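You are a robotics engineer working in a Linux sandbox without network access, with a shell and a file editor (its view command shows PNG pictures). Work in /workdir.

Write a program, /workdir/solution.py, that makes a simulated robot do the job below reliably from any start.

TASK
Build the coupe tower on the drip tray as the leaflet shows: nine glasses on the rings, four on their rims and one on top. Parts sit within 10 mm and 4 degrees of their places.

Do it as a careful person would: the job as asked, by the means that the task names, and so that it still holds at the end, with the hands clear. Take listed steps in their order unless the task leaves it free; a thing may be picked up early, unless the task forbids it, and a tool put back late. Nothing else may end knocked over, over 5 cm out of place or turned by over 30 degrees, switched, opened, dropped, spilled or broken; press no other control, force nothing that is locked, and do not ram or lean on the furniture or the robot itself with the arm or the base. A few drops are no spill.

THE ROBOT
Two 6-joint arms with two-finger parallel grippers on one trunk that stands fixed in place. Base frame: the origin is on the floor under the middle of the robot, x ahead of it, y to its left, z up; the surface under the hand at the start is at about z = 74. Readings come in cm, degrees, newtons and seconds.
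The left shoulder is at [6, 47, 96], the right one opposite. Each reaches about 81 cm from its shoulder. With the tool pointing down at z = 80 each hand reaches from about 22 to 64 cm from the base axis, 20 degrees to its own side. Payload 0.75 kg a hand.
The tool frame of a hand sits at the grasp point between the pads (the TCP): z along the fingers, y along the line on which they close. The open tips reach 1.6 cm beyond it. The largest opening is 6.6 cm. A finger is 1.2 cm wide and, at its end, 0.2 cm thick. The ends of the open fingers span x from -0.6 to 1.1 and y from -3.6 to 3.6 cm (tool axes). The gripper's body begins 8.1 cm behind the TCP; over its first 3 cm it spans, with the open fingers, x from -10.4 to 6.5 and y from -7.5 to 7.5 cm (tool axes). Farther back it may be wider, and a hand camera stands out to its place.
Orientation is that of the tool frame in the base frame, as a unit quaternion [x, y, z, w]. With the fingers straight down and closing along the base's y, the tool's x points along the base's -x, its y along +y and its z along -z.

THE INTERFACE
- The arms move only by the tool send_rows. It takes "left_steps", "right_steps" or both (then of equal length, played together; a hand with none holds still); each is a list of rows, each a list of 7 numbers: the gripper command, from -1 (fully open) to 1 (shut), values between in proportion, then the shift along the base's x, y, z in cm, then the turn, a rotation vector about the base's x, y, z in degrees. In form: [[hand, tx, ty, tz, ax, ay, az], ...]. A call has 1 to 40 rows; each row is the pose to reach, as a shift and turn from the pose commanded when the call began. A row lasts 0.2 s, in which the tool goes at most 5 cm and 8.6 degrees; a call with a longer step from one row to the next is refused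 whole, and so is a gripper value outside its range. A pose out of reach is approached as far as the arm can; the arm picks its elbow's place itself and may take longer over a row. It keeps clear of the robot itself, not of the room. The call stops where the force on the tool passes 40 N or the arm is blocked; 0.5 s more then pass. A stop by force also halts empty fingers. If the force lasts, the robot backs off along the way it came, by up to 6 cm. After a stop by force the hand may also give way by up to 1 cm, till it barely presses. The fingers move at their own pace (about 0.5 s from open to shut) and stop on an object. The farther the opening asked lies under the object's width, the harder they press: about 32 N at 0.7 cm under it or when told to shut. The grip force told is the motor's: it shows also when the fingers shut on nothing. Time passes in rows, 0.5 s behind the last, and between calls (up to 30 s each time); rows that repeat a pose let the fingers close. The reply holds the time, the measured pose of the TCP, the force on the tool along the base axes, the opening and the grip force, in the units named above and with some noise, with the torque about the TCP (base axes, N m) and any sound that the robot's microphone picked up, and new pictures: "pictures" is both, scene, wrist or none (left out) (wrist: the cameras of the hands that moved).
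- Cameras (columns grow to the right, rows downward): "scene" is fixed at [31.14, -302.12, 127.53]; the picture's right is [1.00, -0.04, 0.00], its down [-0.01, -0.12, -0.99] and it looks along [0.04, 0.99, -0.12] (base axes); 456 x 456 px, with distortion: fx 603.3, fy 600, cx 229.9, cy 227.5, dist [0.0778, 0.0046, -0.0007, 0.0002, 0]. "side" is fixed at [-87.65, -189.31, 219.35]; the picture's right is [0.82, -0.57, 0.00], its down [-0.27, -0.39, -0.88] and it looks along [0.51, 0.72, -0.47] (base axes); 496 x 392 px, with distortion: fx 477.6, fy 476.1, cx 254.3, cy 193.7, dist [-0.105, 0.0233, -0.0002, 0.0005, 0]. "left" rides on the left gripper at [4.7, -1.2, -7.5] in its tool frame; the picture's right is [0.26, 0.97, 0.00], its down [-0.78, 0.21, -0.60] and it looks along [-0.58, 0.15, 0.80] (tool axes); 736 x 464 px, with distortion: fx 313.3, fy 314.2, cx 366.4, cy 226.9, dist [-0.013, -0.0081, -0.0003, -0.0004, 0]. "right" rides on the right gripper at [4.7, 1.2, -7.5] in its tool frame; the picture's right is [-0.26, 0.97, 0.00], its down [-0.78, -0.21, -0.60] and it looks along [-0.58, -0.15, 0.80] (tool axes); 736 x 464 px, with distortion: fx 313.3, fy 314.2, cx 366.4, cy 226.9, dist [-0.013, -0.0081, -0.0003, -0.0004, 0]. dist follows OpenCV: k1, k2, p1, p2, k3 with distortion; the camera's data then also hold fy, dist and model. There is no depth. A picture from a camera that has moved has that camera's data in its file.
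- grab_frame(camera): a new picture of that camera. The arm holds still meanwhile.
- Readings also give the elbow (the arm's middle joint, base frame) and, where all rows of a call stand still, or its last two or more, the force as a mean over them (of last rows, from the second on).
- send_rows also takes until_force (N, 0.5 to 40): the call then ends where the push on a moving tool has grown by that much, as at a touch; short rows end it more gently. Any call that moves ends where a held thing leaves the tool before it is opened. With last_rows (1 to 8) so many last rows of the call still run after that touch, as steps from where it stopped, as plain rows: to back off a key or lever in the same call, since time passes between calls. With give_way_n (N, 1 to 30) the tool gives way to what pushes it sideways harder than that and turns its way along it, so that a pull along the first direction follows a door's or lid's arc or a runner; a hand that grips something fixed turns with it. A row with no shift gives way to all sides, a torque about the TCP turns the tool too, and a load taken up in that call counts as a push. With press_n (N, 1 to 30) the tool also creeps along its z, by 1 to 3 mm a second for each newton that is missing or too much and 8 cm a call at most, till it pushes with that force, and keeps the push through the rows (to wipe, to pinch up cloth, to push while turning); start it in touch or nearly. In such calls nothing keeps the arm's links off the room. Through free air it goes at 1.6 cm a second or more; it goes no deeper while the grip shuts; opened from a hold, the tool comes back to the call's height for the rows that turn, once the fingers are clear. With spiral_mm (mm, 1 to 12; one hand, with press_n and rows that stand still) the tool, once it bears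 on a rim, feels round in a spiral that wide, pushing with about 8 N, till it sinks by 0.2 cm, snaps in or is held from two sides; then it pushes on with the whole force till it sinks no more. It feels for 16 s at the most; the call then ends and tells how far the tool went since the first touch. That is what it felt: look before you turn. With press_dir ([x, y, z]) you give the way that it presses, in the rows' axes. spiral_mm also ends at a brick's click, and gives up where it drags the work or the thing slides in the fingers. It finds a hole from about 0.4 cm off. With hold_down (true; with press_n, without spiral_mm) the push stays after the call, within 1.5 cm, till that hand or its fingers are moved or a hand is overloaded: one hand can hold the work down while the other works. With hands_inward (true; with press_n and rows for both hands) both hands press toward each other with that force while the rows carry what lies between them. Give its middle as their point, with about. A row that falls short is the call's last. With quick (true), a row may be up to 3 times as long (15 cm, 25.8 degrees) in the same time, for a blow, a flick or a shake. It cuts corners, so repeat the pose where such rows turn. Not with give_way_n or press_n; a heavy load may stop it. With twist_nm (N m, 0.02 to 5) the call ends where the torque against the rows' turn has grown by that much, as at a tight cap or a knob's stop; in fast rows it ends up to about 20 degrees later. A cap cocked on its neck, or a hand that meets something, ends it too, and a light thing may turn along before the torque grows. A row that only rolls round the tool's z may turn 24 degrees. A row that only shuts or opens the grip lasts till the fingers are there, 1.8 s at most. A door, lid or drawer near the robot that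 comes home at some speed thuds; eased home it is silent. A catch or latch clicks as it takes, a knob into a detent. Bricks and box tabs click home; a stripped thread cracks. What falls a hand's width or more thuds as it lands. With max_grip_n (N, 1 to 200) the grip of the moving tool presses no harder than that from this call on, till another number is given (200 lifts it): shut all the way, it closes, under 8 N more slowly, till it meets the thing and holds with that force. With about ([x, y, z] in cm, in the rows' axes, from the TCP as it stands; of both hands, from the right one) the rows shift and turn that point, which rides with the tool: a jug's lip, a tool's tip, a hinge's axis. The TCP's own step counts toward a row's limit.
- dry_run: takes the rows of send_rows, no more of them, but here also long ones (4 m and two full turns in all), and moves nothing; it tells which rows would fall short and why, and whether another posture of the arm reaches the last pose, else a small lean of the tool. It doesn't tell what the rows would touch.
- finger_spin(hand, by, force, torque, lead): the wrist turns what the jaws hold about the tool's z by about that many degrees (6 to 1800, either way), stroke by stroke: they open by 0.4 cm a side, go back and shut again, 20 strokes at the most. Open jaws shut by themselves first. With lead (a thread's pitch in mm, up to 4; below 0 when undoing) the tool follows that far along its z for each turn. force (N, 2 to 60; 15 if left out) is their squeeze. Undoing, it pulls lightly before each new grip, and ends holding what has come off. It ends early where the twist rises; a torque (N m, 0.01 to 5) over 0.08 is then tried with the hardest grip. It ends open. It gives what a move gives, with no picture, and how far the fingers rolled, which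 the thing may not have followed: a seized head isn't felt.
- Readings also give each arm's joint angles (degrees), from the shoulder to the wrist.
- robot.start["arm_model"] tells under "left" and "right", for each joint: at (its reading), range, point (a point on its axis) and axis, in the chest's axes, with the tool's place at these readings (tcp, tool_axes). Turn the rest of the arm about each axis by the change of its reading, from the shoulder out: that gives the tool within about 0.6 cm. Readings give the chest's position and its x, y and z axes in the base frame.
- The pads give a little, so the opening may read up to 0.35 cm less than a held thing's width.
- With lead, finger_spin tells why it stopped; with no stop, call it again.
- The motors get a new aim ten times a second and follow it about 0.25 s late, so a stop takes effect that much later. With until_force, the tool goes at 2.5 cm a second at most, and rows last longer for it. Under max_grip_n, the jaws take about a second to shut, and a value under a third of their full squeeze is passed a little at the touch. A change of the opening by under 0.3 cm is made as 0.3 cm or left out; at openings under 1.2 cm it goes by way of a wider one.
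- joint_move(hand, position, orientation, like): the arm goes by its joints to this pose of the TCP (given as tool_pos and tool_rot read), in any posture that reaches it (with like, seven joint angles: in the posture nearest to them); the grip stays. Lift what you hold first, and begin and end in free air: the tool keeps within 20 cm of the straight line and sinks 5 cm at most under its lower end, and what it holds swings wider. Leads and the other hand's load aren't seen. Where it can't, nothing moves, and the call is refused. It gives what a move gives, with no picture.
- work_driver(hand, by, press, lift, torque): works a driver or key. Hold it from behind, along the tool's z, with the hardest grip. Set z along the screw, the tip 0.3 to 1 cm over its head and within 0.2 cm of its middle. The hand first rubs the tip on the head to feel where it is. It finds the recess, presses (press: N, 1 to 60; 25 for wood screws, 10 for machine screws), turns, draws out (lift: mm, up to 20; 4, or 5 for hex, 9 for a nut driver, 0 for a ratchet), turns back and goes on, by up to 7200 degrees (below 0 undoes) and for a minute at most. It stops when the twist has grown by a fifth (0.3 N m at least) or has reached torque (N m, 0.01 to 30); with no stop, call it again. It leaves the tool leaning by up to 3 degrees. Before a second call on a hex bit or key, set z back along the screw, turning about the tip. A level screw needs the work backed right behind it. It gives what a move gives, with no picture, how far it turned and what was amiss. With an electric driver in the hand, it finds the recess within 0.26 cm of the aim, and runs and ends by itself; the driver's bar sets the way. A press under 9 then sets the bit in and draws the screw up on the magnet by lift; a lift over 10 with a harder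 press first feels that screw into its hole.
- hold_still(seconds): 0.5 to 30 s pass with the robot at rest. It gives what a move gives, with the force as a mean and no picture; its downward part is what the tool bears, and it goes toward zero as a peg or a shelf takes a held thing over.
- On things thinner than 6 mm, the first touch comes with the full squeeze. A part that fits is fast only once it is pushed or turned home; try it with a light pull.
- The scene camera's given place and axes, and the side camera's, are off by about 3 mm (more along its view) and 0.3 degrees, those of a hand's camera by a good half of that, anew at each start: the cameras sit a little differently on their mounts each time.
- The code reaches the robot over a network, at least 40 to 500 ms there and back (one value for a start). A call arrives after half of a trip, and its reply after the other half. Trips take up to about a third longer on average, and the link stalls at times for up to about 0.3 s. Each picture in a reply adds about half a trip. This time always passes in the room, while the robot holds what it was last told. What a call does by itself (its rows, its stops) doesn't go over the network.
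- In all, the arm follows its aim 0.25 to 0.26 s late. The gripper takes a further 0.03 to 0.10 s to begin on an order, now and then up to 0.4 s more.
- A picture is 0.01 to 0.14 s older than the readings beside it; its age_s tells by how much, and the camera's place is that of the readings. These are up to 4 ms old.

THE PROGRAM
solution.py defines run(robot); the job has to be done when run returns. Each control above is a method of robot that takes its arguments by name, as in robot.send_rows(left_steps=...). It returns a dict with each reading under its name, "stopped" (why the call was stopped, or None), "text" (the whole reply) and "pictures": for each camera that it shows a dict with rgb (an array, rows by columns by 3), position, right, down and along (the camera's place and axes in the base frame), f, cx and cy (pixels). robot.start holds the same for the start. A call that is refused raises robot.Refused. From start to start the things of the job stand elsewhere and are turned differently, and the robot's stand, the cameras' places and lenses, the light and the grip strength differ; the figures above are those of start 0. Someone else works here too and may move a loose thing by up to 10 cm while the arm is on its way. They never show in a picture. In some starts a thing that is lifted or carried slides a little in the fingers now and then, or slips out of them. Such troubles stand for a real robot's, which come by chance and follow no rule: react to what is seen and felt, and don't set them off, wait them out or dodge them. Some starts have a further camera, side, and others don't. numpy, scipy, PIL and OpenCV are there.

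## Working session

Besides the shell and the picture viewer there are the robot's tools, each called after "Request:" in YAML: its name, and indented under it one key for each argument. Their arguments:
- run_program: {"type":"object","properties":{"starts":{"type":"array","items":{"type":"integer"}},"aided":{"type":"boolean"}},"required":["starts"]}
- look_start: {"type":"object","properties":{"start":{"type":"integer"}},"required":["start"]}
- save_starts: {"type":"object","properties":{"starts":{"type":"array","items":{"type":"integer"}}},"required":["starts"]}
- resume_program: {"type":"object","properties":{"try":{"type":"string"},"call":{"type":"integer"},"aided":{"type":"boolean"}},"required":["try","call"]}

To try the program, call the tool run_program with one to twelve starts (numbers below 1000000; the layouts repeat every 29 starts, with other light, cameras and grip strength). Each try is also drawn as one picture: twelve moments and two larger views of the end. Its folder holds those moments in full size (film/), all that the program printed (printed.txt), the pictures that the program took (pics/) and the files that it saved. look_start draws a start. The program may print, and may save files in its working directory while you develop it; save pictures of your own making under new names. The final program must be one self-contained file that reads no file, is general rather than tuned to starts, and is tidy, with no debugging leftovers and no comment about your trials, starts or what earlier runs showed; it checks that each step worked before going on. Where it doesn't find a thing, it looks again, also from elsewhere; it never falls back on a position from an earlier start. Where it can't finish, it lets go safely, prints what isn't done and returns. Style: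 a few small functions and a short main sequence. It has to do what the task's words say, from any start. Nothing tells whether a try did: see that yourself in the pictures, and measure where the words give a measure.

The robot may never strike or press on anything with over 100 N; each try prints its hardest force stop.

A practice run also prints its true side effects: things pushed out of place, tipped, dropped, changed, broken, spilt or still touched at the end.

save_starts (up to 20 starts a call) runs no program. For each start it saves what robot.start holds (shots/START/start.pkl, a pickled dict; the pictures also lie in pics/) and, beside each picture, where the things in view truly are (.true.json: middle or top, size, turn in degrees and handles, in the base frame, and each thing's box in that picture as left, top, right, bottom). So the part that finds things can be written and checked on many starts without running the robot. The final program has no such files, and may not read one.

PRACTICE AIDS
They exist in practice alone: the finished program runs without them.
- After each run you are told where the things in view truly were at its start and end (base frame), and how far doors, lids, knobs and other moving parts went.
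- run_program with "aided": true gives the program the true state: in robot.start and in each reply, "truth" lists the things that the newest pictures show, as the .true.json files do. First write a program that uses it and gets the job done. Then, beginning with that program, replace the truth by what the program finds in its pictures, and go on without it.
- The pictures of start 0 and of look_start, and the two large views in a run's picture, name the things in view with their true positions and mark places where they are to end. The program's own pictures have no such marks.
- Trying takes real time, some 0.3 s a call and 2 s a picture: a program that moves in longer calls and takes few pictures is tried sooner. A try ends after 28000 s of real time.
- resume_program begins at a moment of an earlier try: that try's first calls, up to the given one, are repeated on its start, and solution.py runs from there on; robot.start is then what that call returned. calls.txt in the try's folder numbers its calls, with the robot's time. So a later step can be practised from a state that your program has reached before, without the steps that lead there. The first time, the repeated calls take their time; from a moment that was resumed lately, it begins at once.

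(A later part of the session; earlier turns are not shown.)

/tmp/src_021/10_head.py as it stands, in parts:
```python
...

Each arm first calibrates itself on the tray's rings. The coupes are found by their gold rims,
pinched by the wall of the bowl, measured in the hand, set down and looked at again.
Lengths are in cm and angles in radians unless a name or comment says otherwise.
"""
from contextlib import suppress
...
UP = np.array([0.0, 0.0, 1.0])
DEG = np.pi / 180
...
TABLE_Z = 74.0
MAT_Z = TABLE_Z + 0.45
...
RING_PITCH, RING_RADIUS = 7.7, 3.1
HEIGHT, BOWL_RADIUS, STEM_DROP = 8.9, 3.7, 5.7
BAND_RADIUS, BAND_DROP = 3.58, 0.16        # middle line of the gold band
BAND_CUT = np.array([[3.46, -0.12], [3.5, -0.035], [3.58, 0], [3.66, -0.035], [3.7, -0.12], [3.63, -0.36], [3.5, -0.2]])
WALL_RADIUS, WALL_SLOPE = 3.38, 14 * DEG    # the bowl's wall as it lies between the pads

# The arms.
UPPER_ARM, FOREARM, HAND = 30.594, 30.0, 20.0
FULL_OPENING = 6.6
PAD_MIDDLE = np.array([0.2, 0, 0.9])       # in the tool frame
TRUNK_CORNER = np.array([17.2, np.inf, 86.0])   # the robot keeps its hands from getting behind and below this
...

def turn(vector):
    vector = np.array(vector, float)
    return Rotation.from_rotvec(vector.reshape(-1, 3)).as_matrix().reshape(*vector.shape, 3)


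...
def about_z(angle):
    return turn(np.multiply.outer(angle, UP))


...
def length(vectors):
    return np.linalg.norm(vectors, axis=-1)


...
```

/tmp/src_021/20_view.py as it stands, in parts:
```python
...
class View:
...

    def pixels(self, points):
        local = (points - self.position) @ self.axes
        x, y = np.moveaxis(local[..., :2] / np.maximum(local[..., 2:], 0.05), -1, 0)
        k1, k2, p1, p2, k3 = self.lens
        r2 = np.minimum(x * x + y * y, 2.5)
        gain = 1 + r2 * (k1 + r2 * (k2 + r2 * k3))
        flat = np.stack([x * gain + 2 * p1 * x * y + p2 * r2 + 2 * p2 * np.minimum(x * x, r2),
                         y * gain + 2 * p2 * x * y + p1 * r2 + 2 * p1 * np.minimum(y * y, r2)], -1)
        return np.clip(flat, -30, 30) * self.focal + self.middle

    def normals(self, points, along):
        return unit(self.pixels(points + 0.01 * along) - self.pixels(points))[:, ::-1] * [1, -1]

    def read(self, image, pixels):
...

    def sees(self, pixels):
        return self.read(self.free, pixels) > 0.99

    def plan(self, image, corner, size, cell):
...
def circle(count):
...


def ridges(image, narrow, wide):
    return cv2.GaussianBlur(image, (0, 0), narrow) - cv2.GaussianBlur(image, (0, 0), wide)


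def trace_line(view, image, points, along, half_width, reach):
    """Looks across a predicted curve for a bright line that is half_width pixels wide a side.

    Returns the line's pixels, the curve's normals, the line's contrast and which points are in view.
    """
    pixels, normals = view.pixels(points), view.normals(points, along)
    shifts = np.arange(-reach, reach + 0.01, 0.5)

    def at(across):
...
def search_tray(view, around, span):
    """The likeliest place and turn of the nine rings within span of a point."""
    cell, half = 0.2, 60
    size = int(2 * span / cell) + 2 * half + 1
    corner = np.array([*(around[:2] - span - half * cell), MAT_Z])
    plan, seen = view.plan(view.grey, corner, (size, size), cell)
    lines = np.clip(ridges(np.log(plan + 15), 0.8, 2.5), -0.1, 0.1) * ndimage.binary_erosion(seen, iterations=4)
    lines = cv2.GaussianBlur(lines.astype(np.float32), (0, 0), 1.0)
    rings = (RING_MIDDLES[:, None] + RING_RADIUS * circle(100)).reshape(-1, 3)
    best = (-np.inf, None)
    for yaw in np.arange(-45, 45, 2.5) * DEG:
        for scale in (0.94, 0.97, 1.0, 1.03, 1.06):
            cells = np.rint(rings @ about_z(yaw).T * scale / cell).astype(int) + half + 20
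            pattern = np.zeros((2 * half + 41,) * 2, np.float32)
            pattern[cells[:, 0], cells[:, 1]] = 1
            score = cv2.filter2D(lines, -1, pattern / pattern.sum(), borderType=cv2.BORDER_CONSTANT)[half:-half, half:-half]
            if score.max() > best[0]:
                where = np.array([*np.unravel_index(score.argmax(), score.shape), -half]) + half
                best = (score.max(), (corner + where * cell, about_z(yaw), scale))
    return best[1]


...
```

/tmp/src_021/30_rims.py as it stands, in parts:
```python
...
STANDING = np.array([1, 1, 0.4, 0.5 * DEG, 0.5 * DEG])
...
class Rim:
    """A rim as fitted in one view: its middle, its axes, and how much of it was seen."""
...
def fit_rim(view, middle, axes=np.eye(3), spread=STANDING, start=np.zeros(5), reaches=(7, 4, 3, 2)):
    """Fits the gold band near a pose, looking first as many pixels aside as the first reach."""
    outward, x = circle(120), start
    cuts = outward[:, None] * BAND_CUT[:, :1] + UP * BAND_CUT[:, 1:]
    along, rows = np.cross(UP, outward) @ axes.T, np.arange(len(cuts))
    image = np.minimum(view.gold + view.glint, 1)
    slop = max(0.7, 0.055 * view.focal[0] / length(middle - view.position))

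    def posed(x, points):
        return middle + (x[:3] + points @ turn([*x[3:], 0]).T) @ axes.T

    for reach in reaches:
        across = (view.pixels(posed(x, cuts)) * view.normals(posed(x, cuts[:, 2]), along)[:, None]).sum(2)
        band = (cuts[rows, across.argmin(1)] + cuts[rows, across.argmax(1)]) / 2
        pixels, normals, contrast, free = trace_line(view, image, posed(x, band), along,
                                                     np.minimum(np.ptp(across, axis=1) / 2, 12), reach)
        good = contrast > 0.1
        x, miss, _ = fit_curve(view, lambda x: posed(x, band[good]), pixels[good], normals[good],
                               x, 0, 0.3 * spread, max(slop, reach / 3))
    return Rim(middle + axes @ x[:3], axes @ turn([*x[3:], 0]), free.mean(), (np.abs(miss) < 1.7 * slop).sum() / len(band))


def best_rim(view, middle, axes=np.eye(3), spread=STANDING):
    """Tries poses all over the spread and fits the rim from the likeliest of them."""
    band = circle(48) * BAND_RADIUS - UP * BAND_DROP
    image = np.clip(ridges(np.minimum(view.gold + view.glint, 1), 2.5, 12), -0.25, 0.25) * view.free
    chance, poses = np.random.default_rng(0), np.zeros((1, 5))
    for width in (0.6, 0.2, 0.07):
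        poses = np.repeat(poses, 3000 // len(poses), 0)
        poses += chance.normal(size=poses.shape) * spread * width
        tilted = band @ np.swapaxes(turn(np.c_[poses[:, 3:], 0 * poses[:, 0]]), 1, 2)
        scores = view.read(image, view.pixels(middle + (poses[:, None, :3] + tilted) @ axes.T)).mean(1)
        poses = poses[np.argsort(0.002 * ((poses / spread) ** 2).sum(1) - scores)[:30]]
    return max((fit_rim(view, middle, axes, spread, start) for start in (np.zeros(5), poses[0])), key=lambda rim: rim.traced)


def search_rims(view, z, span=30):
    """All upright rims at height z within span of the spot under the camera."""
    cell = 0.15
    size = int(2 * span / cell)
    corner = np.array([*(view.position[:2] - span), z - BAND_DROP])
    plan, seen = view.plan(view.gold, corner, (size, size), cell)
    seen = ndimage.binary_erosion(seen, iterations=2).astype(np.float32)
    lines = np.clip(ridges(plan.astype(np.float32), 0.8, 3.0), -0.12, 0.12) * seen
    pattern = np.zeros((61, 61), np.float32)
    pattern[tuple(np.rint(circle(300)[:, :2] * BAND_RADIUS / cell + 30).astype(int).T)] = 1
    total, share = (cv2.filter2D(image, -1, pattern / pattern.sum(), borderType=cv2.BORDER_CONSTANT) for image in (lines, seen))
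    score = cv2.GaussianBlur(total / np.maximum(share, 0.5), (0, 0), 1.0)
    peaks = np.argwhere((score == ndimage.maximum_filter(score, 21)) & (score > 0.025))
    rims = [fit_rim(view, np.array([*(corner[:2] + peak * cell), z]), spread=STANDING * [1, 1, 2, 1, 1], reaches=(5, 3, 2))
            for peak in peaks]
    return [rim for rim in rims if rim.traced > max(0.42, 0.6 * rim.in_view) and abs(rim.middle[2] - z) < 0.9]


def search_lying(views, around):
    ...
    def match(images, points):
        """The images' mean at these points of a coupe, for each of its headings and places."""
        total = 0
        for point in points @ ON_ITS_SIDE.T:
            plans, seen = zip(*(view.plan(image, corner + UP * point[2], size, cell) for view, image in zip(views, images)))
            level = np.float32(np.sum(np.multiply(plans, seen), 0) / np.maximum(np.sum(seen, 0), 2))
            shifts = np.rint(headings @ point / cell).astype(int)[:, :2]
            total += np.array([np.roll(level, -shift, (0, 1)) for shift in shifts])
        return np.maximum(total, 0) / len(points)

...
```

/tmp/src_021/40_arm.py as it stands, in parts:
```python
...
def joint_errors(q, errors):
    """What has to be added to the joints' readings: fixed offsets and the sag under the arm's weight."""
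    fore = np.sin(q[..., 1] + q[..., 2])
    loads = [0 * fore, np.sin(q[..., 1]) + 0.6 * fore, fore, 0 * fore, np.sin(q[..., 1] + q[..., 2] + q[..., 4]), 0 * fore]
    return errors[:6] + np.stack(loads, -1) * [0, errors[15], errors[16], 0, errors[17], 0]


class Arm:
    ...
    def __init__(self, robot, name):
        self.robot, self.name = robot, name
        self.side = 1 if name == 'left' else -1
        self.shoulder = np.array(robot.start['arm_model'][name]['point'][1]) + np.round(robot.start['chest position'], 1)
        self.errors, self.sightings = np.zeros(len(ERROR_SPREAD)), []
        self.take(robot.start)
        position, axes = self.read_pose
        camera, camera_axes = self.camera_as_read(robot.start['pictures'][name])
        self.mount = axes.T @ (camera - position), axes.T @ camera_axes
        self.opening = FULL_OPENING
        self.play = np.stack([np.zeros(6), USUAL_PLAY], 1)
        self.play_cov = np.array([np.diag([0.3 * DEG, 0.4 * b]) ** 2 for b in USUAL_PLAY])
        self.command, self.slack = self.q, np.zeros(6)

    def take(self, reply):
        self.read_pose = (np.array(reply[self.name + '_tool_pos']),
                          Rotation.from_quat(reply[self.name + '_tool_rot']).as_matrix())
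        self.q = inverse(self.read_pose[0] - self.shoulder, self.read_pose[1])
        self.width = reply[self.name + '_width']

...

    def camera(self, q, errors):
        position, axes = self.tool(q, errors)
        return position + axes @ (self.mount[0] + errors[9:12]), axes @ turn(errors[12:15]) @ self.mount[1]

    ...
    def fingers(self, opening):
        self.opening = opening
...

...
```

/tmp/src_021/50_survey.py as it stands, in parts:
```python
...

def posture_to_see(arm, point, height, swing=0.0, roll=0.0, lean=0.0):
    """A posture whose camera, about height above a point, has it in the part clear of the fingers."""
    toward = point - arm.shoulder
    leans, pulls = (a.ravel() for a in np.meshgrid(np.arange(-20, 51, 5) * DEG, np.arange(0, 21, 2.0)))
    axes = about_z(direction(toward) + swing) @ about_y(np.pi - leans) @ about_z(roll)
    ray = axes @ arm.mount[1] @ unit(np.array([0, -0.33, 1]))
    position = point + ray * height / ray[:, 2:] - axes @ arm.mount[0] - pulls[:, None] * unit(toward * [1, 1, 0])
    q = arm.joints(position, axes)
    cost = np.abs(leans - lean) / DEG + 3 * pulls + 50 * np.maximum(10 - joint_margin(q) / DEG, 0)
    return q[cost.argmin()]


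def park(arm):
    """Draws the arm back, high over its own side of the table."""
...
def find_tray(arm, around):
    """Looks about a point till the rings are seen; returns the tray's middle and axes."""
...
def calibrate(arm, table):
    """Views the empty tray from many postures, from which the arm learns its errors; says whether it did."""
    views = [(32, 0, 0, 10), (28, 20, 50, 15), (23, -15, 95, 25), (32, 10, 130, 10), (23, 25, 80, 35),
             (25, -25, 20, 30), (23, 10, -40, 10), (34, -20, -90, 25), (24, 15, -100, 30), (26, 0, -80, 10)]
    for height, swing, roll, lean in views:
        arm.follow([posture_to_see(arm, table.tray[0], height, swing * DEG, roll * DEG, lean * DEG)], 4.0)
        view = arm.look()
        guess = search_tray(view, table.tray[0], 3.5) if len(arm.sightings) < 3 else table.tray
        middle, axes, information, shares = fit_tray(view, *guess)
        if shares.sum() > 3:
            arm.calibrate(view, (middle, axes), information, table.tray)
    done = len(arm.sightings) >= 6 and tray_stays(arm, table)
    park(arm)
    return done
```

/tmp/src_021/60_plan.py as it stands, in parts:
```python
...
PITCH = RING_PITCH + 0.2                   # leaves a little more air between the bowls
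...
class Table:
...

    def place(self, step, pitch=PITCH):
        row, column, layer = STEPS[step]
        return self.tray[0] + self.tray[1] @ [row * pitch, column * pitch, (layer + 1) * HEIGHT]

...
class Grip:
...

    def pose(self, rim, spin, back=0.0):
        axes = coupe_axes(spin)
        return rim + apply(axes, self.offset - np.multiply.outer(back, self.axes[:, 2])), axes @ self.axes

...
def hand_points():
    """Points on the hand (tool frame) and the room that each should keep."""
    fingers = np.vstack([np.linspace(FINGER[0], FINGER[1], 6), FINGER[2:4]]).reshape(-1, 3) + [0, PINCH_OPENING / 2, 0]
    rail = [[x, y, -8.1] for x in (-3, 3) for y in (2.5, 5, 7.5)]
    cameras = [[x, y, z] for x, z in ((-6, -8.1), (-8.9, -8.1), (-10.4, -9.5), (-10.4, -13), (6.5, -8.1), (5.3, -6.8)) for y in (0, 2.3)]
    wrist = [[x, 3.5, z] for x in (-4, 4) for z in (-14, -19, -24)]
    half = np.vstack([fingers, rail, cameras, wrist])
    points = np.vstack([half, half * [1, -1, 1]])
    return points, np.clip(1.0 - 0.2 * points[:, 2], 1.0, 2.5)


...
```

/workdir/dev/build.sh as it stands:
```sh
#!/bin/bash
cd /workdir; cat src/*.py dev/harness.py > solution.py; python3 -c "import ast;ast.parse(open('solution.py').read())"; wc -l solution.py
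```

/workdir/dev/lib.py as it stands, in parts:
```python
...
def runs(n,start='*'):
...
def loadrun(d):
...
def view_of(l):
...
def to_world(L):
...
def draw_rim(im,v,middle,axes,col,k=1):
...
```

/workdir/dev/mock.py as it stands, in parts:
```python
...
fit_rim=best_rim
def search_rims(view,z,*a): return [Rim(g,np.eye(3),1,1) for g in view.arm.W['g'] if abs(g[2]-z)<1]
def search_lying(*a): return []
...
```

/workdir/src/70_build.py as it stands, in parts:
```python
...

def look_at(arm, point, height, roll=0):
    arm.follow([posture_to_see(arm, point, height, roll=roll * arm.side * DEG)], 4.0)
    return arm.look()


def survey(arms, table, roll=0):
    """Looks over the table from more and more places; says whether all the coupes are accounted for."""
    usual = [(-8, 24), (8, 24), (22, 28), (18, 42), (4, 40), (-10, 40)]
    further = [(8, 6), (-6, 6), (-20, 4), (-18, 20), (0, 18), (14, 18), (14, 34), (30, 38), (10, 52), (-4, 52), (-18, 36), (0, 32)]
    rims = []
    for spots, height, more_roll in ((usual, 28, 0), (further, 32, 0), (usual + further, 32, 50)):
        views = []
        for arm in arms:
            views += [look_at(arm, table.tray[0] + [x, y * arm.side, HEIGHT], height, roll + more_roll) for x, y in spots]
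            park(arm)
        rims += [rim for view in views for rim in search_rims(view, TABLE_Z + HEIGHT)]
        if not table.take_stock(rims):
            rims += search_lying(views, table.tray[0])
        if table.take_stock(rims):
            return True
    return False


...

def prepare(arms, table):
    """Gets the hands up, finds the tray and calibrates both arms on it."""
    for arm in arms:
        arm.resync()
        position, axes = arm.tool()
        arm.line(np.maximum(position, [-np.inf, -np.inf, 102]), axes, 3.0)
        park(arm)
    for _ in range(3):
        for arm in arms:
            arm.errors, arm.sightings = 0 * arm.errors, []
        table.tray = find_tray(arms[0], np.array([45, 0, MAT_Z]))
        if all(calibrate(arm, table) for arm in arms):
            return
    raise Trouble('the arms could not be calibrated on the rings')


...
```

```bash
cd /workdir/dev; cat > t33.py <<'E'
# survey coverage: how well each spot on the table is seen
from lib import *
L=loadrun(runs(21,'64')[0]); W=to_world(L); c=W([86,36.9,82.9])
idx=[i for i,l in enumerate(L) if l['kind']=='look' and l['by'][1]=='survey'][12:84]
xs=np.arange(16,92,3.); ys=np.arange(-50,56,3.); cover=np.zeros((len(xs),len(ys)),int); ims=[]
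for k,i in enumerate(idx):
    v=view_of(L[i]); P=np.array([[x,y,82.9] for x in xs for y in ys]).reshape(len(xs),len(ys),3)
    ok=(v.sees(v.pixels(P[:,:,None]+circle(24)*3.6)).mean(-1)>0.75)&(np.abs(P-v.position)[...,:2].max(-1)<27)
    cover+=ok*(k<36)
    s=v.sees(v.pixels(c+circle(24)*3.6)).mean()
    if s>.5:
        r=best_rim(v,c); print(k,v.position,(c-v.position),round(s,2),r.traced,r.middle)
        im=v.rgb.copy(); draw_rim(im,v,c,np.eye(3),(0,255,0)); ims.append(im)
print('   ',' '.join('%3d'%y for y in ys))
for x,row in zip(xs,cover): print('%3d'%x,' '.join('%3d'%v for v in row))
if ims: cv2.imwrite('/tmp/a.png',np.hstack(ims[:2])[...,::-1])
E
python3 t33.py
```

```text
2 [ 52.25  36.15 111.41] [ 33.31   2.04 -28.51] 0.83 0.6916666666666667 [85.42 38.42 82.96]
22 [ 19.63  42.44 115.68] [ 65.93  -4.24 -32.78] 0.58 0.575 [85.33 38.3  82.87]
23 [ 38.22  38.73 114.98] [ 47.35  -0.53 -32.08] 1.0 0.975 [85.45 38.31 82.88]
25 [ 30.06 -10.1  115.31] [ 55.5   48.29 -32.41] 1.0 0.4083333333333333 [85.41 38.1  82.84]
27 [ 22.19 -19.16 115.3 ] [ 63.37  57.36 -32.4 ] 1.0 0.3416666666666667 [85.38 37.96 82.78]
36 [ 35.29  40.81 115.58] [ 50.27  -2.61 -32.68] 1.0 0.9 [85.44 38.33 82.92]
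37 [ 50.01  40.07 115.25] [ 35.55  -1.87 -32.35] 1.0 0.9083333333333333 [85.48 38.39 82.91]
38 [ 53.54  45.72 115.74] [ 32.03  -7.53 -32.84] 0.67 0.5833333333333334 [85.43 38.42 82.94]
39 [ 51.24  55.63 114.76] [ 34.33 -17.44 -31.86] 1.0 0.8166666666666667 [85.36 38.54 82.88]
46 [ 43.85  35.2  114.97] [ 41.71   3.   -32.07] 1.0 0.875 [85.49 38.35 82.96]
47 [ 50.94  37.24 115.51] [ 34.62   0.95 -32.61] 1.0 0.925 [85.71 38.31 82.97]
49 [ 51.91  53.96 115.2 ] [ 33.65 -15.76 -32.3 ] 0.79 0.7083333333333334 [85.41 38.48 82.82]
51 [ 34.1   62.84 115.89] [ 51.46 -24.64 -32.99] 0.71 0.7416666666666667 [85.38 38.68 82.83]
55 [ 49.67 -27.75 115.22] [ 35.89  65.95 -32.32] 0.71 0.0 [85.56 38.2  82.9 ]
59 [ 32.78 -41.74 115.55] [ 52.78  79.93 -32.65] 1.0 0.0 [85.56 38.2  82.9 ]
65 [ 50.55 -26.31 115.34] [ 35.01  64.51 -32.44] 1.0 0.008333333333333333 [85.47 38.18 82.88]
71 [ 43.98 -33.71 114.72] [ 41.58  71.9  -31.82] 0.79 0.041666666666666664 [85.55 38.16 82.88]
    -50 -47 -44 -41 -38 -35 -32 -29 -26 -23 -20 -17 -14 -11  -8  -5  -2   1   4   7  10  13  16  19  22  25  28  31  34  37  40  43  46  49  52  55
 16   0   0   0   0   0   0   0   0   0   0   0   0   0   1   1   1   2   2   2   3   2   1   1   0   0   0   0   0   0   0   0   0   0   0   0   0
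 19   0   0   0   0   0   0   0   0   0   0   0   1   1   1   2   1   1   2   3   3   3   2   1   0   0   0   0   0   0   0   0   0   0   0   0   0
 22   0   0   0   0   0   0   0   0   1   1   1   1   1   2   2   1   1   1   2   3   2   2   2   1   1   1   0   0   0   0   0   0   0   0   0   1
 25   0   0   0   0   0   0   1   1   1   1   1   2   2   2   2   1   1   2   2   1   2   3   3   1   1   1   1   2   1   1   1   1   1   1   1   1
 28   0   0   0   1   1   1   1   1   1   1   1   1   1   1   2   3   3   3   2   2   2   2   3   2   2   2   2   2   2   2   1   1   1   1   1   1
 31   0   1   1   1   1   1   1   1   1   2   2   2   2   3   3   3   3   3   3   5   3   2   3   2   2   3   2   2   2   2   2   2   2   1   2   2
 34   1   1   1   2   2   2   2   2   3   2   2   3   3   3   3   3   3   3   4   5   5   4   4   3   3   4   4   1   1   1   1   3   3   3   2   2
 37   3   3   2   2   2   2   2   2   3   3   3   3   3   2   3   2   4   4   5   5   3   3   4   2   2   3   3   4   3   3   3   3   3   3   2   2
 40   3   3   3   3   3   3   3   4   2   3   3   2   3   2   4   5   5   4   3   2   3   3   3   4   5   2   3   3   3   3   3   3   3   3   3   5
 43   3   3   3   3   3   4   5   4   4   5   4   4   4   4   4   6   7   4   4   3   3   4   3   6   7   5   5   5   5   4   3   3   4   5   5   4
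 46   3   4   4   3   3   4   5   4   4   6   7   5   5   5   5   5   4   5   5   3   2   4   3   6   7   4   4   5   4   3   2   4   6   6   5   5
 49   3   3   2   3   4   4   4   6   6   5   4   4   4   4   4   4   4   5   6   6   3   3   2   2   3   3   3   4   3   3   5   4   5   5   5   3
 52   3   4   3   3   3   4   4   5   3   5   4   4   4   6   5   5   4   4   5   4   5   3   2   2   3   4   4   4   5   5   6   6   4   5   6   4
 55   3   4   3   5   5   6   5   5   4   5   4   5   6   4   6   4   3   2   3   5   4   4   3   3   4   6   6   6   6   6   7   5   5   4   6   4
 58   4   5   5   6   6   6   6   4   5   7   6   5   4   3   4   5   3   2   4   3   1   2   2   3   4   5   6   7   7   6   8   6   5   5   5   5
 61   5   4   5   6   4   6   6   7   7   7   6   6   5   5   5   5   4   3   2   1   1   2   3   4   4   3   3   5   5   3   5   7   7   6   6   6
 64   3   4   5   5   5   5   6   6   6   5   5   4   4   3   3   1   1   1   0   1   1   0   1   1   3   4   4   4   6   6   7   6   8   7   6   6
 67   3   5   4   5   5   5   6   5   4   3   3   3   3   3   3   1   1   1   0   0   2   1   2   2   3   5   4   6   5   5   5   7   7   4   6   5
 70   4   6   6   6   5   5   6   3   4   3   3   3   4   5   3   1   1   1   0   0   1   1   1   1   2   3   2   5   4   4   5   5   3   4   5   3
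 73   4   4   3   2   2   3   2   2   3   2   2   1   1   1   1   0   0   0   0   0   1   1   1   2   3   3   2   4   4   2   2   3   2   2   3   2
 76   2   2   2   2   2   3   2   1   2   2   2   1   1   1   1   0   0   0   0   0   0   0   0   0   1   0   0   1   0   1   1   0   0   1   2   1
 79   1   1   1   1   1   1   1   1   1   1   1   1   1   1   1   0   0   0   0   0   0   0   0   0   0   0   0   0   0   1   0   0   0   0   0   1
 82   0   0   0   0   0   0   0   0   0   0   0   0   0   0   0   0   0   0   0   0   0   0   0   0   0   0   0   0   0   0   0   0   0   0   0   0
 85   0   0   0   0   0   0   0   0   0   0   0   0   0   0   0   0   0   0   0   0   0   0   0   0   0   0   0   0   0   0   0   0   0   0   0   0
 88   0   0   0   0   0   0   0   0   0   0   0   0   0   0   0   0   0   0   0   0   0   0   0   0   0   0   0   0   0   0   0   0   0   0   0   0
 91   0   0   0   0   0   0   0   0   0   0   0   0   0   0   0   0   0   0   0   0   0   0   0   0   0   0   0   0   0   0   0   0   0   0   0   0
```

```bash
cd /workdir; cat src/*.py > /tmp/all.py; awk 'length>120 {print FILENAME": "FNR": "length}' src/*.py; python3 - <<'E'
import ast,re,collections
s=open('/tmp/all.py').read(); t=ast.parse(s)
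names=collections.Counter(re.findall(r'[A-Za-z_]\w*',s))
for n in ast.walk(t):
    if isinstance(n,(ast.FunctionDef,ast.ClassDef)) and names[n.name]<2: print('unused',n.name)
    if isinstance(n,ast.Name) and isinstance(n.ctx,ast.Store) and names[n.id]<2: print('unused',n.id)
    if isinstance(n,ast.Attribute) and isinstance(n.ctx,ast.Store) and len(re.findall(r'\.'+n.attr+r'\b',s))<2: print('unused attr',n.attr)
    if isinstance(n,ast.FunctionDef):
        used={m.id for m in ast.walk(n) if isinstance(m,ast.Name) and isinstance(m.ctx,ast.Load)}
        for a in n.args.args:
            if a.arg not in used and a.arg!='self': print('unused arg',n.name,a.arg)
        for m in ast.walk(n):
            if isinstance(m,ast.Name) and isinstance(m.ctx,ast.Store) and m.id not in used and m.id!='_': print('unused local',n.name,m.id)
        if n.end_lineno-n.lineno>20: print('long',n.name,n.end_lineno-n.lineno)
E
python3 -V; python3 -c "import pyflakes" ; python3 -c "import pycodestyle"
```

```text
src/20_view.py: 135: 124
src/30_rims.py: 48: 123
src/30_rims.py: 62: 125
src/30_rims.py: 75: 128
src/30_rims.py: 78: 123
src/30_rims.py: 92: 124
src/40_arm.py: 14: 123
src/40_arm.py: 24: 121
src/60_plan.py: 123: 137
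src/70_build.py: 12: 131
src/70_build.py: 17: 122
unused run
Python 3.13.15Traceback (most recent call last):
  File "<string>", line 1, in <module>
    import pyflakes
ModuleNotFoundError: No module named 'pyflakes'
Traceback (most recent call last):
  File "<string>", line 1, in <module>
    import pycodestyle
ModuleNotFoundError: No module named 'pycodestyle'
```

```bash
cd /workdir; python3 - <<'E'
def edit(p,*pairs):
    s=open(p).read()
    for a,b in pairs:
        assert s.count(a)==1,(p,a,s.count(a))
        s=s.replace(a,b)
    open(p,'w').write(s)

edit('src/10_head.py',
('''Each arm first calibrates itself on the tray's rings. The coupes are found by their gold rims,
pinched by the wall of the bowl, measured in the hand, set down and looked at again.
Lengths''','''Each arm first calibrates itself on the tray's rings. The coupes are found by their gold rims,
pinched by the wall of the bowl, measured in the hand, set down and looked at again. One that has
been moved is searched for anew, and one that lies on its side is stood up first.
Lengths'''),
('''HEIGHT, BOWL_RADIUS, STEM_DROP = 8.9, 3.7, 5.7
BAND_RADIUS, BAND_DROP = 3.58, 0.16        # middle line of the gold band
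BAND_CUT = np.array([[3.46, -0.12], [3.5, -0.035], [3.58, 0], [3.66, -0.035], [3.7, -0.12], [3.63, -0.36], [3.5, -0.2]])
WALL_RADIUS, WALL_SLOPE = 3.38, 14 * DEG    # the bowl's wall as it lies between the pads
''','''HEIGHT, BOWL_RADIUS, STEM_DROP = 8.9, 3.7, 5.7
WALL_RADIUS, WALL_SLOPE = 3.38, 14 * DEG        # the bowl's wall as it lies between the pads
BAND_RADIUS, BAND_DROP = 3.58, 0.16             # the middle line of the gold band on the rim
BAND_CUT = np.array([[3.46, -0.12], [3.5, -0.035], [3.58, 0], [3.66, -0.035],    # its outline: radius, height
                     [3.7, -0.12], [3.63, -0.36], [3.5, -0.2]])
'''),
('''PAD_MIDDLE = np.array([0.2, 0, 0.9])       # in the tool frame''','''PAD_MIDDLE = np.array([0.2, 0, 0.9])            # in the tool frame'''),
('''def turn(vector):
''','''def turn(vector):
    """The rotation matrix, or matrices, of a rotation vector or an array of them."""
'''),
)

edit('src/20_view.py',
('''    def pixels(self, points):
''','''    def pixels(self, points):
        """Where points of the room are in the picture."""
'''),
('''    def normals(self, points, along):
''','''    def normals(self, points, along):
        """The picture's directions across a curve that runs through points."""
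'''),
('''    def sees(self, pixels):
''','''    def sees(self, pixels):
        """Which pixels lie in the picture and clear of the fingers."""
'''),
('''def ridges(image, narrow, wide):
    return cv2.GaussianBlur(image, (0, 0), narrow) - cv2.GaussianBlur(image, (0, 0), wide)
''','''def ridges(image, narrow, wide):
    return cv2.GaussianBlur(image, (0, 0), narrow) - cv2.GaussianBlur(image, (0, 0), wide)


def mean_along(image, cells):
    """For each pixel, the image's mean over a figure about it, given as offsets in rows and columns."""
    cells = np.rint(cells).astype(int)[:, :2]
    half = np.abs(cells).max()
    pattern = np.zeros((2 * half + 1,) * 2, np.float32)
    pattern[tuple((cells + half).T)] = 1
    return cv2.filter2D(np.float32(image), -1, pattern / pattern.sum(), borderType=cv2.BORDER_CONSTANT)
'''),
('''    lines = cv2.GaussianBlur(lines.astype(np.float32), (0, 0), 1.0)
''','''    lines = cv2.GaussianBlur(np.float32(lines), (0, 0), 1.0)
'''),
('''    for yaw in np.arange(-45, 45, 2.5) * DEG:
        for scale in (0.94, 0.97, 1.0, 1.03, 1.06):
            cells = np.rint(rings @ about_z(yaw).T * scale / cell).astype(int) + half + 20
            pattern = np.zeros((2 * half + 41,) * 2, np.float32)
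            pattern[cells[:, 0], cells[:, 1]] = 1
            score = cv2.filter2D(lines, -1, pattern / pattern.sum(), borderType=cv2.BORDER_CONSTANT)[half:-half, half:-half]
            if score.max() > best[0]:
                where = np.array([*np.unravel_index(score.argmax(), score.shape), -half]) + half
                best = (score.max(), (corner + where * cell, about_z(yaw), scale))
''','''    for yaw, scale in product(np.arange(-45, 45, 2.5) * DEG, (0.94, 0.97, 1.0, 1.03, 1.06)):
        score = mean_along(lines, rings @ about_z(yaw).T * scale / cell)[half:-half, half:-half]
        if score.max() > best[0]:
            where = np.array([*np.unravel_index(score.argmax(), score.shape), -half]) + half
            best = (score.max(), (corner + where * cell, about_z(yaw), scale))
'''),
('''    """The likeliest place and turn of the nine rings within span of a point."""''',
 '''    """The likeliest place, turn and seeming size of the nine rings within span of a point."""'''),
)

edit('src/30_rims.py',
('''    return Rim(middle + axes @ x[:3], axes @ turn([*x[3:], 0]), free.mean(), (np.abs(miss) < 1.7 * slop).sum() / len(band))
''','''    traced = (np.abs(miss) < 1.7 * slop).sum() / len(band)
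    return Rim(middle + axes @ x[:3], axes @ turn([*x[3:], 0]), free.mean(), traced)
'''),
('''    return max((fit_rim(view, middle, axes, spread, start) for start in (np.zeros(5), poses[0])), key=lambda rim: rim.traced)
''','''    rims = [fit_rim(view, middle, axes, spread, start) for start in (np.zeros(5), poses[0])]
    return max(rims, key=lambda rim: rim.traced)
'''),
('''def search_rims(view, z, span=30):
    """All upright rims at height z within span of the spot under the camera."""
    cell = 0.15
    size = int(2 * span / cell)
    corner = np.array([*(view.position[:2] - span), z - BAND_DROP])
    plan, seen = view.plan(view.gold, corner, (size, size), cell)
    seen = ndimage.binary_erosion(seen, iterations=2).astype(np.float32)
    lines = np.clip(ridges(plan.astype(np.float32), 0.8, 3.0), -0.12, 0.12) * seen
    pattern = np.zeros((61, 61), np.float32)
    pattern[tuple(np.rint(circle(300)[:, :2] * BAND_RADIUS / cell + 30).astype(int).T)] = 1
    total, share = (cv2.filter2D(image, -1, pattern / pattern.sum(), borderType=cv2.BORDER_CONSTANT) for image in (lines, seen))
''','''def search_standing(view):
    """The rims of the coupes that stand on the table under the camera and ahead of it."""
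    cell, size, z = 0.15, (400, 400), TABLE_Z + HEIGHT
    corner = np.array([view.position[0] - 20, view.position[1] - 30, z - BAND_DROP])
    plan, seen = view.plan(view.gold, corner, size, cell)
    seen = ndimage.binary_erosion(seen, iterations=2)
    lines = np.clip(ridges(np.float32(plan), 0.8, 3.0), -0.12, 0.12) * seen
    total, share = (mean_along(image, circle(300) * BAND_RADIUS / cell) for image in (lines, seen))
'''),
('''    rims = [fit_rim(view, np.array([*(corner[:2] + peak * cell), z]), spread=STANDING * [1, 1, 2, 1, 1], reaches=(5, 3, 2))
            for peak in peaks]
''','''    rims = [fit_rim(view, np.r_[corner[:2] + peak * cell, z], spread=STANDING * [1, 1, 2, 1, 1], reaches=(5, 3, 2))
            for peak in peaks]
'''),
('''            plans, seen = zip(*(view.plan(image, corner + UP * point[2], size, cell) for view, image in zip(views, images)))
''','''            origin = corner + UP * point[2]
            plans, seen = zip(*(view.plan(image, origin, size, cell) for view, image in zip(views, images)))
'''),
)

edit('src/40_arm.py',
('''    fore = np.sin(q[..., 1] + q[..., 2])
    loads = [0 * fore, np.sin(q[..., 1]) + 0.6 * fore, fore, 0 * fore, np.sin(q[..., 1] + q[..., 2] + q[..., 4]), 0 * fore]
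    return errors[:6] + np.stack(loads, -1) * [0, errors[15], errors[16], 0, errors[17], 0]
''','''    upper, fore, hand = np.moveaxis(np.sin(np.cumsum(q[..., [1, 2, 4]], -1)), -1, 0)
    sag = np.zeros(q.shape)
    sag[..., [1, 2, 4]] = np.stack([upper + 0.6 * fore, fore, hand], -1) * errors[15:18]
    return errors[:6] + sag
'''),
('''        self.shoulder = np.array(robot.start['arm_model'][name]['point'][1]) + np.round(robot.start['chest position'], 1)
''','''        self.shoulder = np.round(robot.start['chest position'], 1) + robot.start['arm_model'][name]['point'][1]
'''),
('''    def take(self, reply):
''','''    def take(self, reply):
        """Notes the readings of a reply."""
'''),
('''    def camera(self, q, errors):
''','''    def camera(self, q, errors):
        """The true pose of the hand's camera at these joint readings."""
'''),
)

edit('src/50_survey.py',
('''def posture_to_see(''','''# The views of the tray for calibration: height in cm, then swing, roll and lean in degrees.
TRAY_VIEWS = [(32, 0, 0, 10), (28, 20, 50, 15), (23, -15, 95, 25), (32, 10, 130, 10), (23, 25, 80, 35),
              (25, -25, 20, 30), (23, 10, -40, 10), (34, -20, -90, 25), (24, 15, -100, 30), (26, 0, -80, 10)]


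def posture_to_see('''),
('''    views = [(32, 0, 0, 10), (28, 20, 50, 15), (23, -15, 95, 25), (32, 10, 130, 10), (23, 25, 80, 35),
             (25, -25, 20, 30), (23, 10, -40, 10), (34, -20, -90, 25), (24, 15, -100, 30), (26, 0, -80, 10)]
    for height, swing, roll, lean in views:
''','''    for height, swing, roll, lean in TRAY_VIEWS:
'''),
)

edit('src/60_plan.py',
('''    cameras = [[x, y, z] for x, z in ((-6, -8.1), (-8.9, -8.1), (-10.4, -9.5), (-10.4, -13), (6.5, -8.1), (5.3, -6.8)) for y in (0, 2.3)]
''','''    corners = (-6, -8.1), (-8.9, -8.1), (-10.4, -9.5), (-10.4, -13), (6.5, -8.1), (5.3, -6.8)
    cameras = [[x, y, z] for x, z in corners for y in (0, 2.3)]
'''),
('''    def place(self, step, pitch=PITCH):
''','''    def place(self, step, pitch=PITCH):
        """Where the middle of a step's rim belongs."""
'''),
('''    def pose(self, rim, spin, back=0.0):
''','''    def pose(self, rim, spin, back=0.0):
        """The tool's pose at a coupe, drawn back by so much along the fingers."""
'''),
)

edit('src/70_build.py',
('''def look_at(arm''','''# Where to look for coupes: so far ahead of the tray's middle and so far to the arm's side of it.
FIRST_SPOTS = [(-8, 24), (8, 24), (22, 28), (18, 42), (4, 40), (-10, 40)]
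MORE_SPOTS = [(8, 6), (-6, 6), (-20, 4), (-18, 20), (0, 18), (14, 18),
              (14, 34), (30, 38), (10, 52), (-4, 52), (-18, 36), (0, 32)]


def look_at(arm'''),
('''    usual = [(-8, 24), (8, 24), (22, 28), (18, 42), (4, 40), (-10, 40)]
    further = [(8, 6), (-6, 6), (-20, 4), (-18, 20), (0, 18), (14, 18), (14, 34), (30, 38), (10, 52), (-4, 52), (-18, 36), (0, 32)]
    rims = []
    for spots, height, more_roll in ((usual, 28, 0), (further, 32, 0), (usual + further, 32, 50)):
        views = []
        for arm in arms:
            views += [look_at(arm, table.tray[0] + [x, y * arm.side, HEIGHT], height, roll + more_roll) for x, y in spots]
            park(arm)
        rims += [rim for view in views for rim in search_rims(view, TABLE_Z + HEIGHT)]
''','''    rims = []
    for spots, height, more_roll in ((FIRST_SPOTS, 28, 0), (MORE_SPOTS, 32, 0), (FIRST_SPOTS + MORE_SPOTS, 32, 50)):
        views = []
        for arm in arms:
            for x, y in spots:
                views.append(look_at(arm, table.tray[0] + [x, y * arm.side, HEIGHT], height, roll + more_roll))
            park(arm)
        rims += [rim for view in views for rim in search_standing(view)]
'''),
('''        table.tray = find_tray(arms[0], np.array([45, 0, MAT_Z]))
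''','''        table.tray = find_tray(arms[0], IN_FRONT)
'''),
('''def prepare(arms, table):''','''IN_FRONT = np.array([45, 0, MAT_Z])        # the middle of the hands' reach, where the search begins


def prepare(arms, table):'''),
)
edit('dev/mock.py',("def search_rims(view,z,*a): return [Rim(g,np.eye(3),1,1) for g in view.arm.W['g'] if abs(g[2]-z)<1]","def search_standing(view): return [Rim(g,np.eye(3),1,1) for g in view.arm.W['g'] if abs(g[2]-82.9)<1]"))
E
awk 'length>120 {print FILENAME": "FNR": "length}' src/*.py
cd dev; cat > t34.py <<'E'
# old vs new code on logged pictures: joint errors, tray search, standing rims
from lib import *
old={}; exec(''.join(open(f).read() for f in sorted(glob.glob('/tmp/src_021/*.py'))),old)
q=np.random.default_rng(0).normal(size=(4,5,6)); e=np.random.default_rng(1).normal(size=20)
print(abs(joint_errors(q,e)-old['joint_errors'](q,e)).max(),abs(joint_errors(q[0,0],e)-old['joint_errors'](q[0,0],e)).max())
for d in runs(21):
    L=loadrun(d); W=to_world(L)
    l=[l for l in L if l['kind']=='look'][0]; v=view_of(l)
    a,b=search_tray(v,np.array([45,0,MAT_Z]),22),old['search_tray'](v,np.array([45,0,MAT_Z]),22); same=abs(a[0]-b[0]).max()
    out=dict(new=[0,0,[]],old=[0,0,[]]); worst=0; best={}
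    for k,l in enumerate([l for l in L if l['kind']=='look' and l['by'][1]=='survey'][:84]):
        v=view_of(l); T=np.array([W(t['centre']) for t in l['truth'] if t['name']=='coupe']+[[0,0,0]])+UP*4.45
        for name,rims in (('new',search_standing(v)),('old',old['search_rims'](v,82.9))):
            for r in rims:
                e=length((T-r.middle)[:,:2]); ok=e.min()<1.5; out[name][0]+=int(ok)
                if not ok: out[name][2].append((k,r.middle.round().tolist(),round(float(r.traced),2)))
                if ok and name=='new' and k<12:
                    key=tuple(T[e.argmin()].round()); best[key]=max(best.get(key,(0,0)),(r.traced,e.min()))
    print(d[-7:],same,out,'worst chosen err %.2f least traced %.2f'%(max(b[1] for b in best.values()),min(b[0] for b in best.values())),len(best))
E
python3 t34.py
```

```text
0.0 0.0
start58 0.0 {'new': [71, 0, []], 'old': [67, 0, []]} worst chosen err 0.36 least traced 0.85 14
start60 0.0 {'new': [40, 0, []], 'old': [37, 0, []]} worst chosen err 0.11 least traced 0.87 14
start64 0.0 {'new': [109, 0, []], 'old': [100, 0, []]} worst chosen err 0.42 least traced 0.82 14
start68 0.0 {'new': [74, 0, []], 'old': [68, 0, []]} worst chosen err 0.31 least traced 0.82 14
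start69 0.0 {'new': [65, 0, []], 'old': [62, 0, []]} worst chosen err 0.20 least traced 0.84 14
start72 0.0 {'new': [59, 0, []], 'old': [57, 0, []]} worst chosen err 0.20 least traced 0.87 14
start77 0.0 {'new': [43, 0, []], 'old': [40, 0, []]} worst chosen err 0.29 least traced 0.76 14
start80 0.0 {'new': [67, 0, []], 'old': [64, 0, []]} worst chosen err 0.30 least traced 0.78 14
```

```bash
cd /workdir; rm -rf /tmp/src_022; cp -r src /tmp/src_022; dev/build.sh; cd dev; python3 mock.py 3 | cut -c1-250
```

```text
1152 solution.py
3 14 1499 3 r0:0+0 l0:0+0 r0:0+0 l0:0+0 l0:0+0 r0:0+0 l0:0+0 l-12:3+0 r22:5+1 l0:0+0 r0:0+0 l0:0+0 r0:0+0 r0:0+0
    {'tip': (1.8, 'lower', 2), 'body': (3.6, 'lower', 8), 'leaf': (8.9, 'pick_up', 5), 'trunk': (2.8, 'lower', 7), 'joint': (10.1, 'carry', 8), 'gleaf': (5.6, 'carry', 5), 'glass': (2.1, 'carry', 1)}
```

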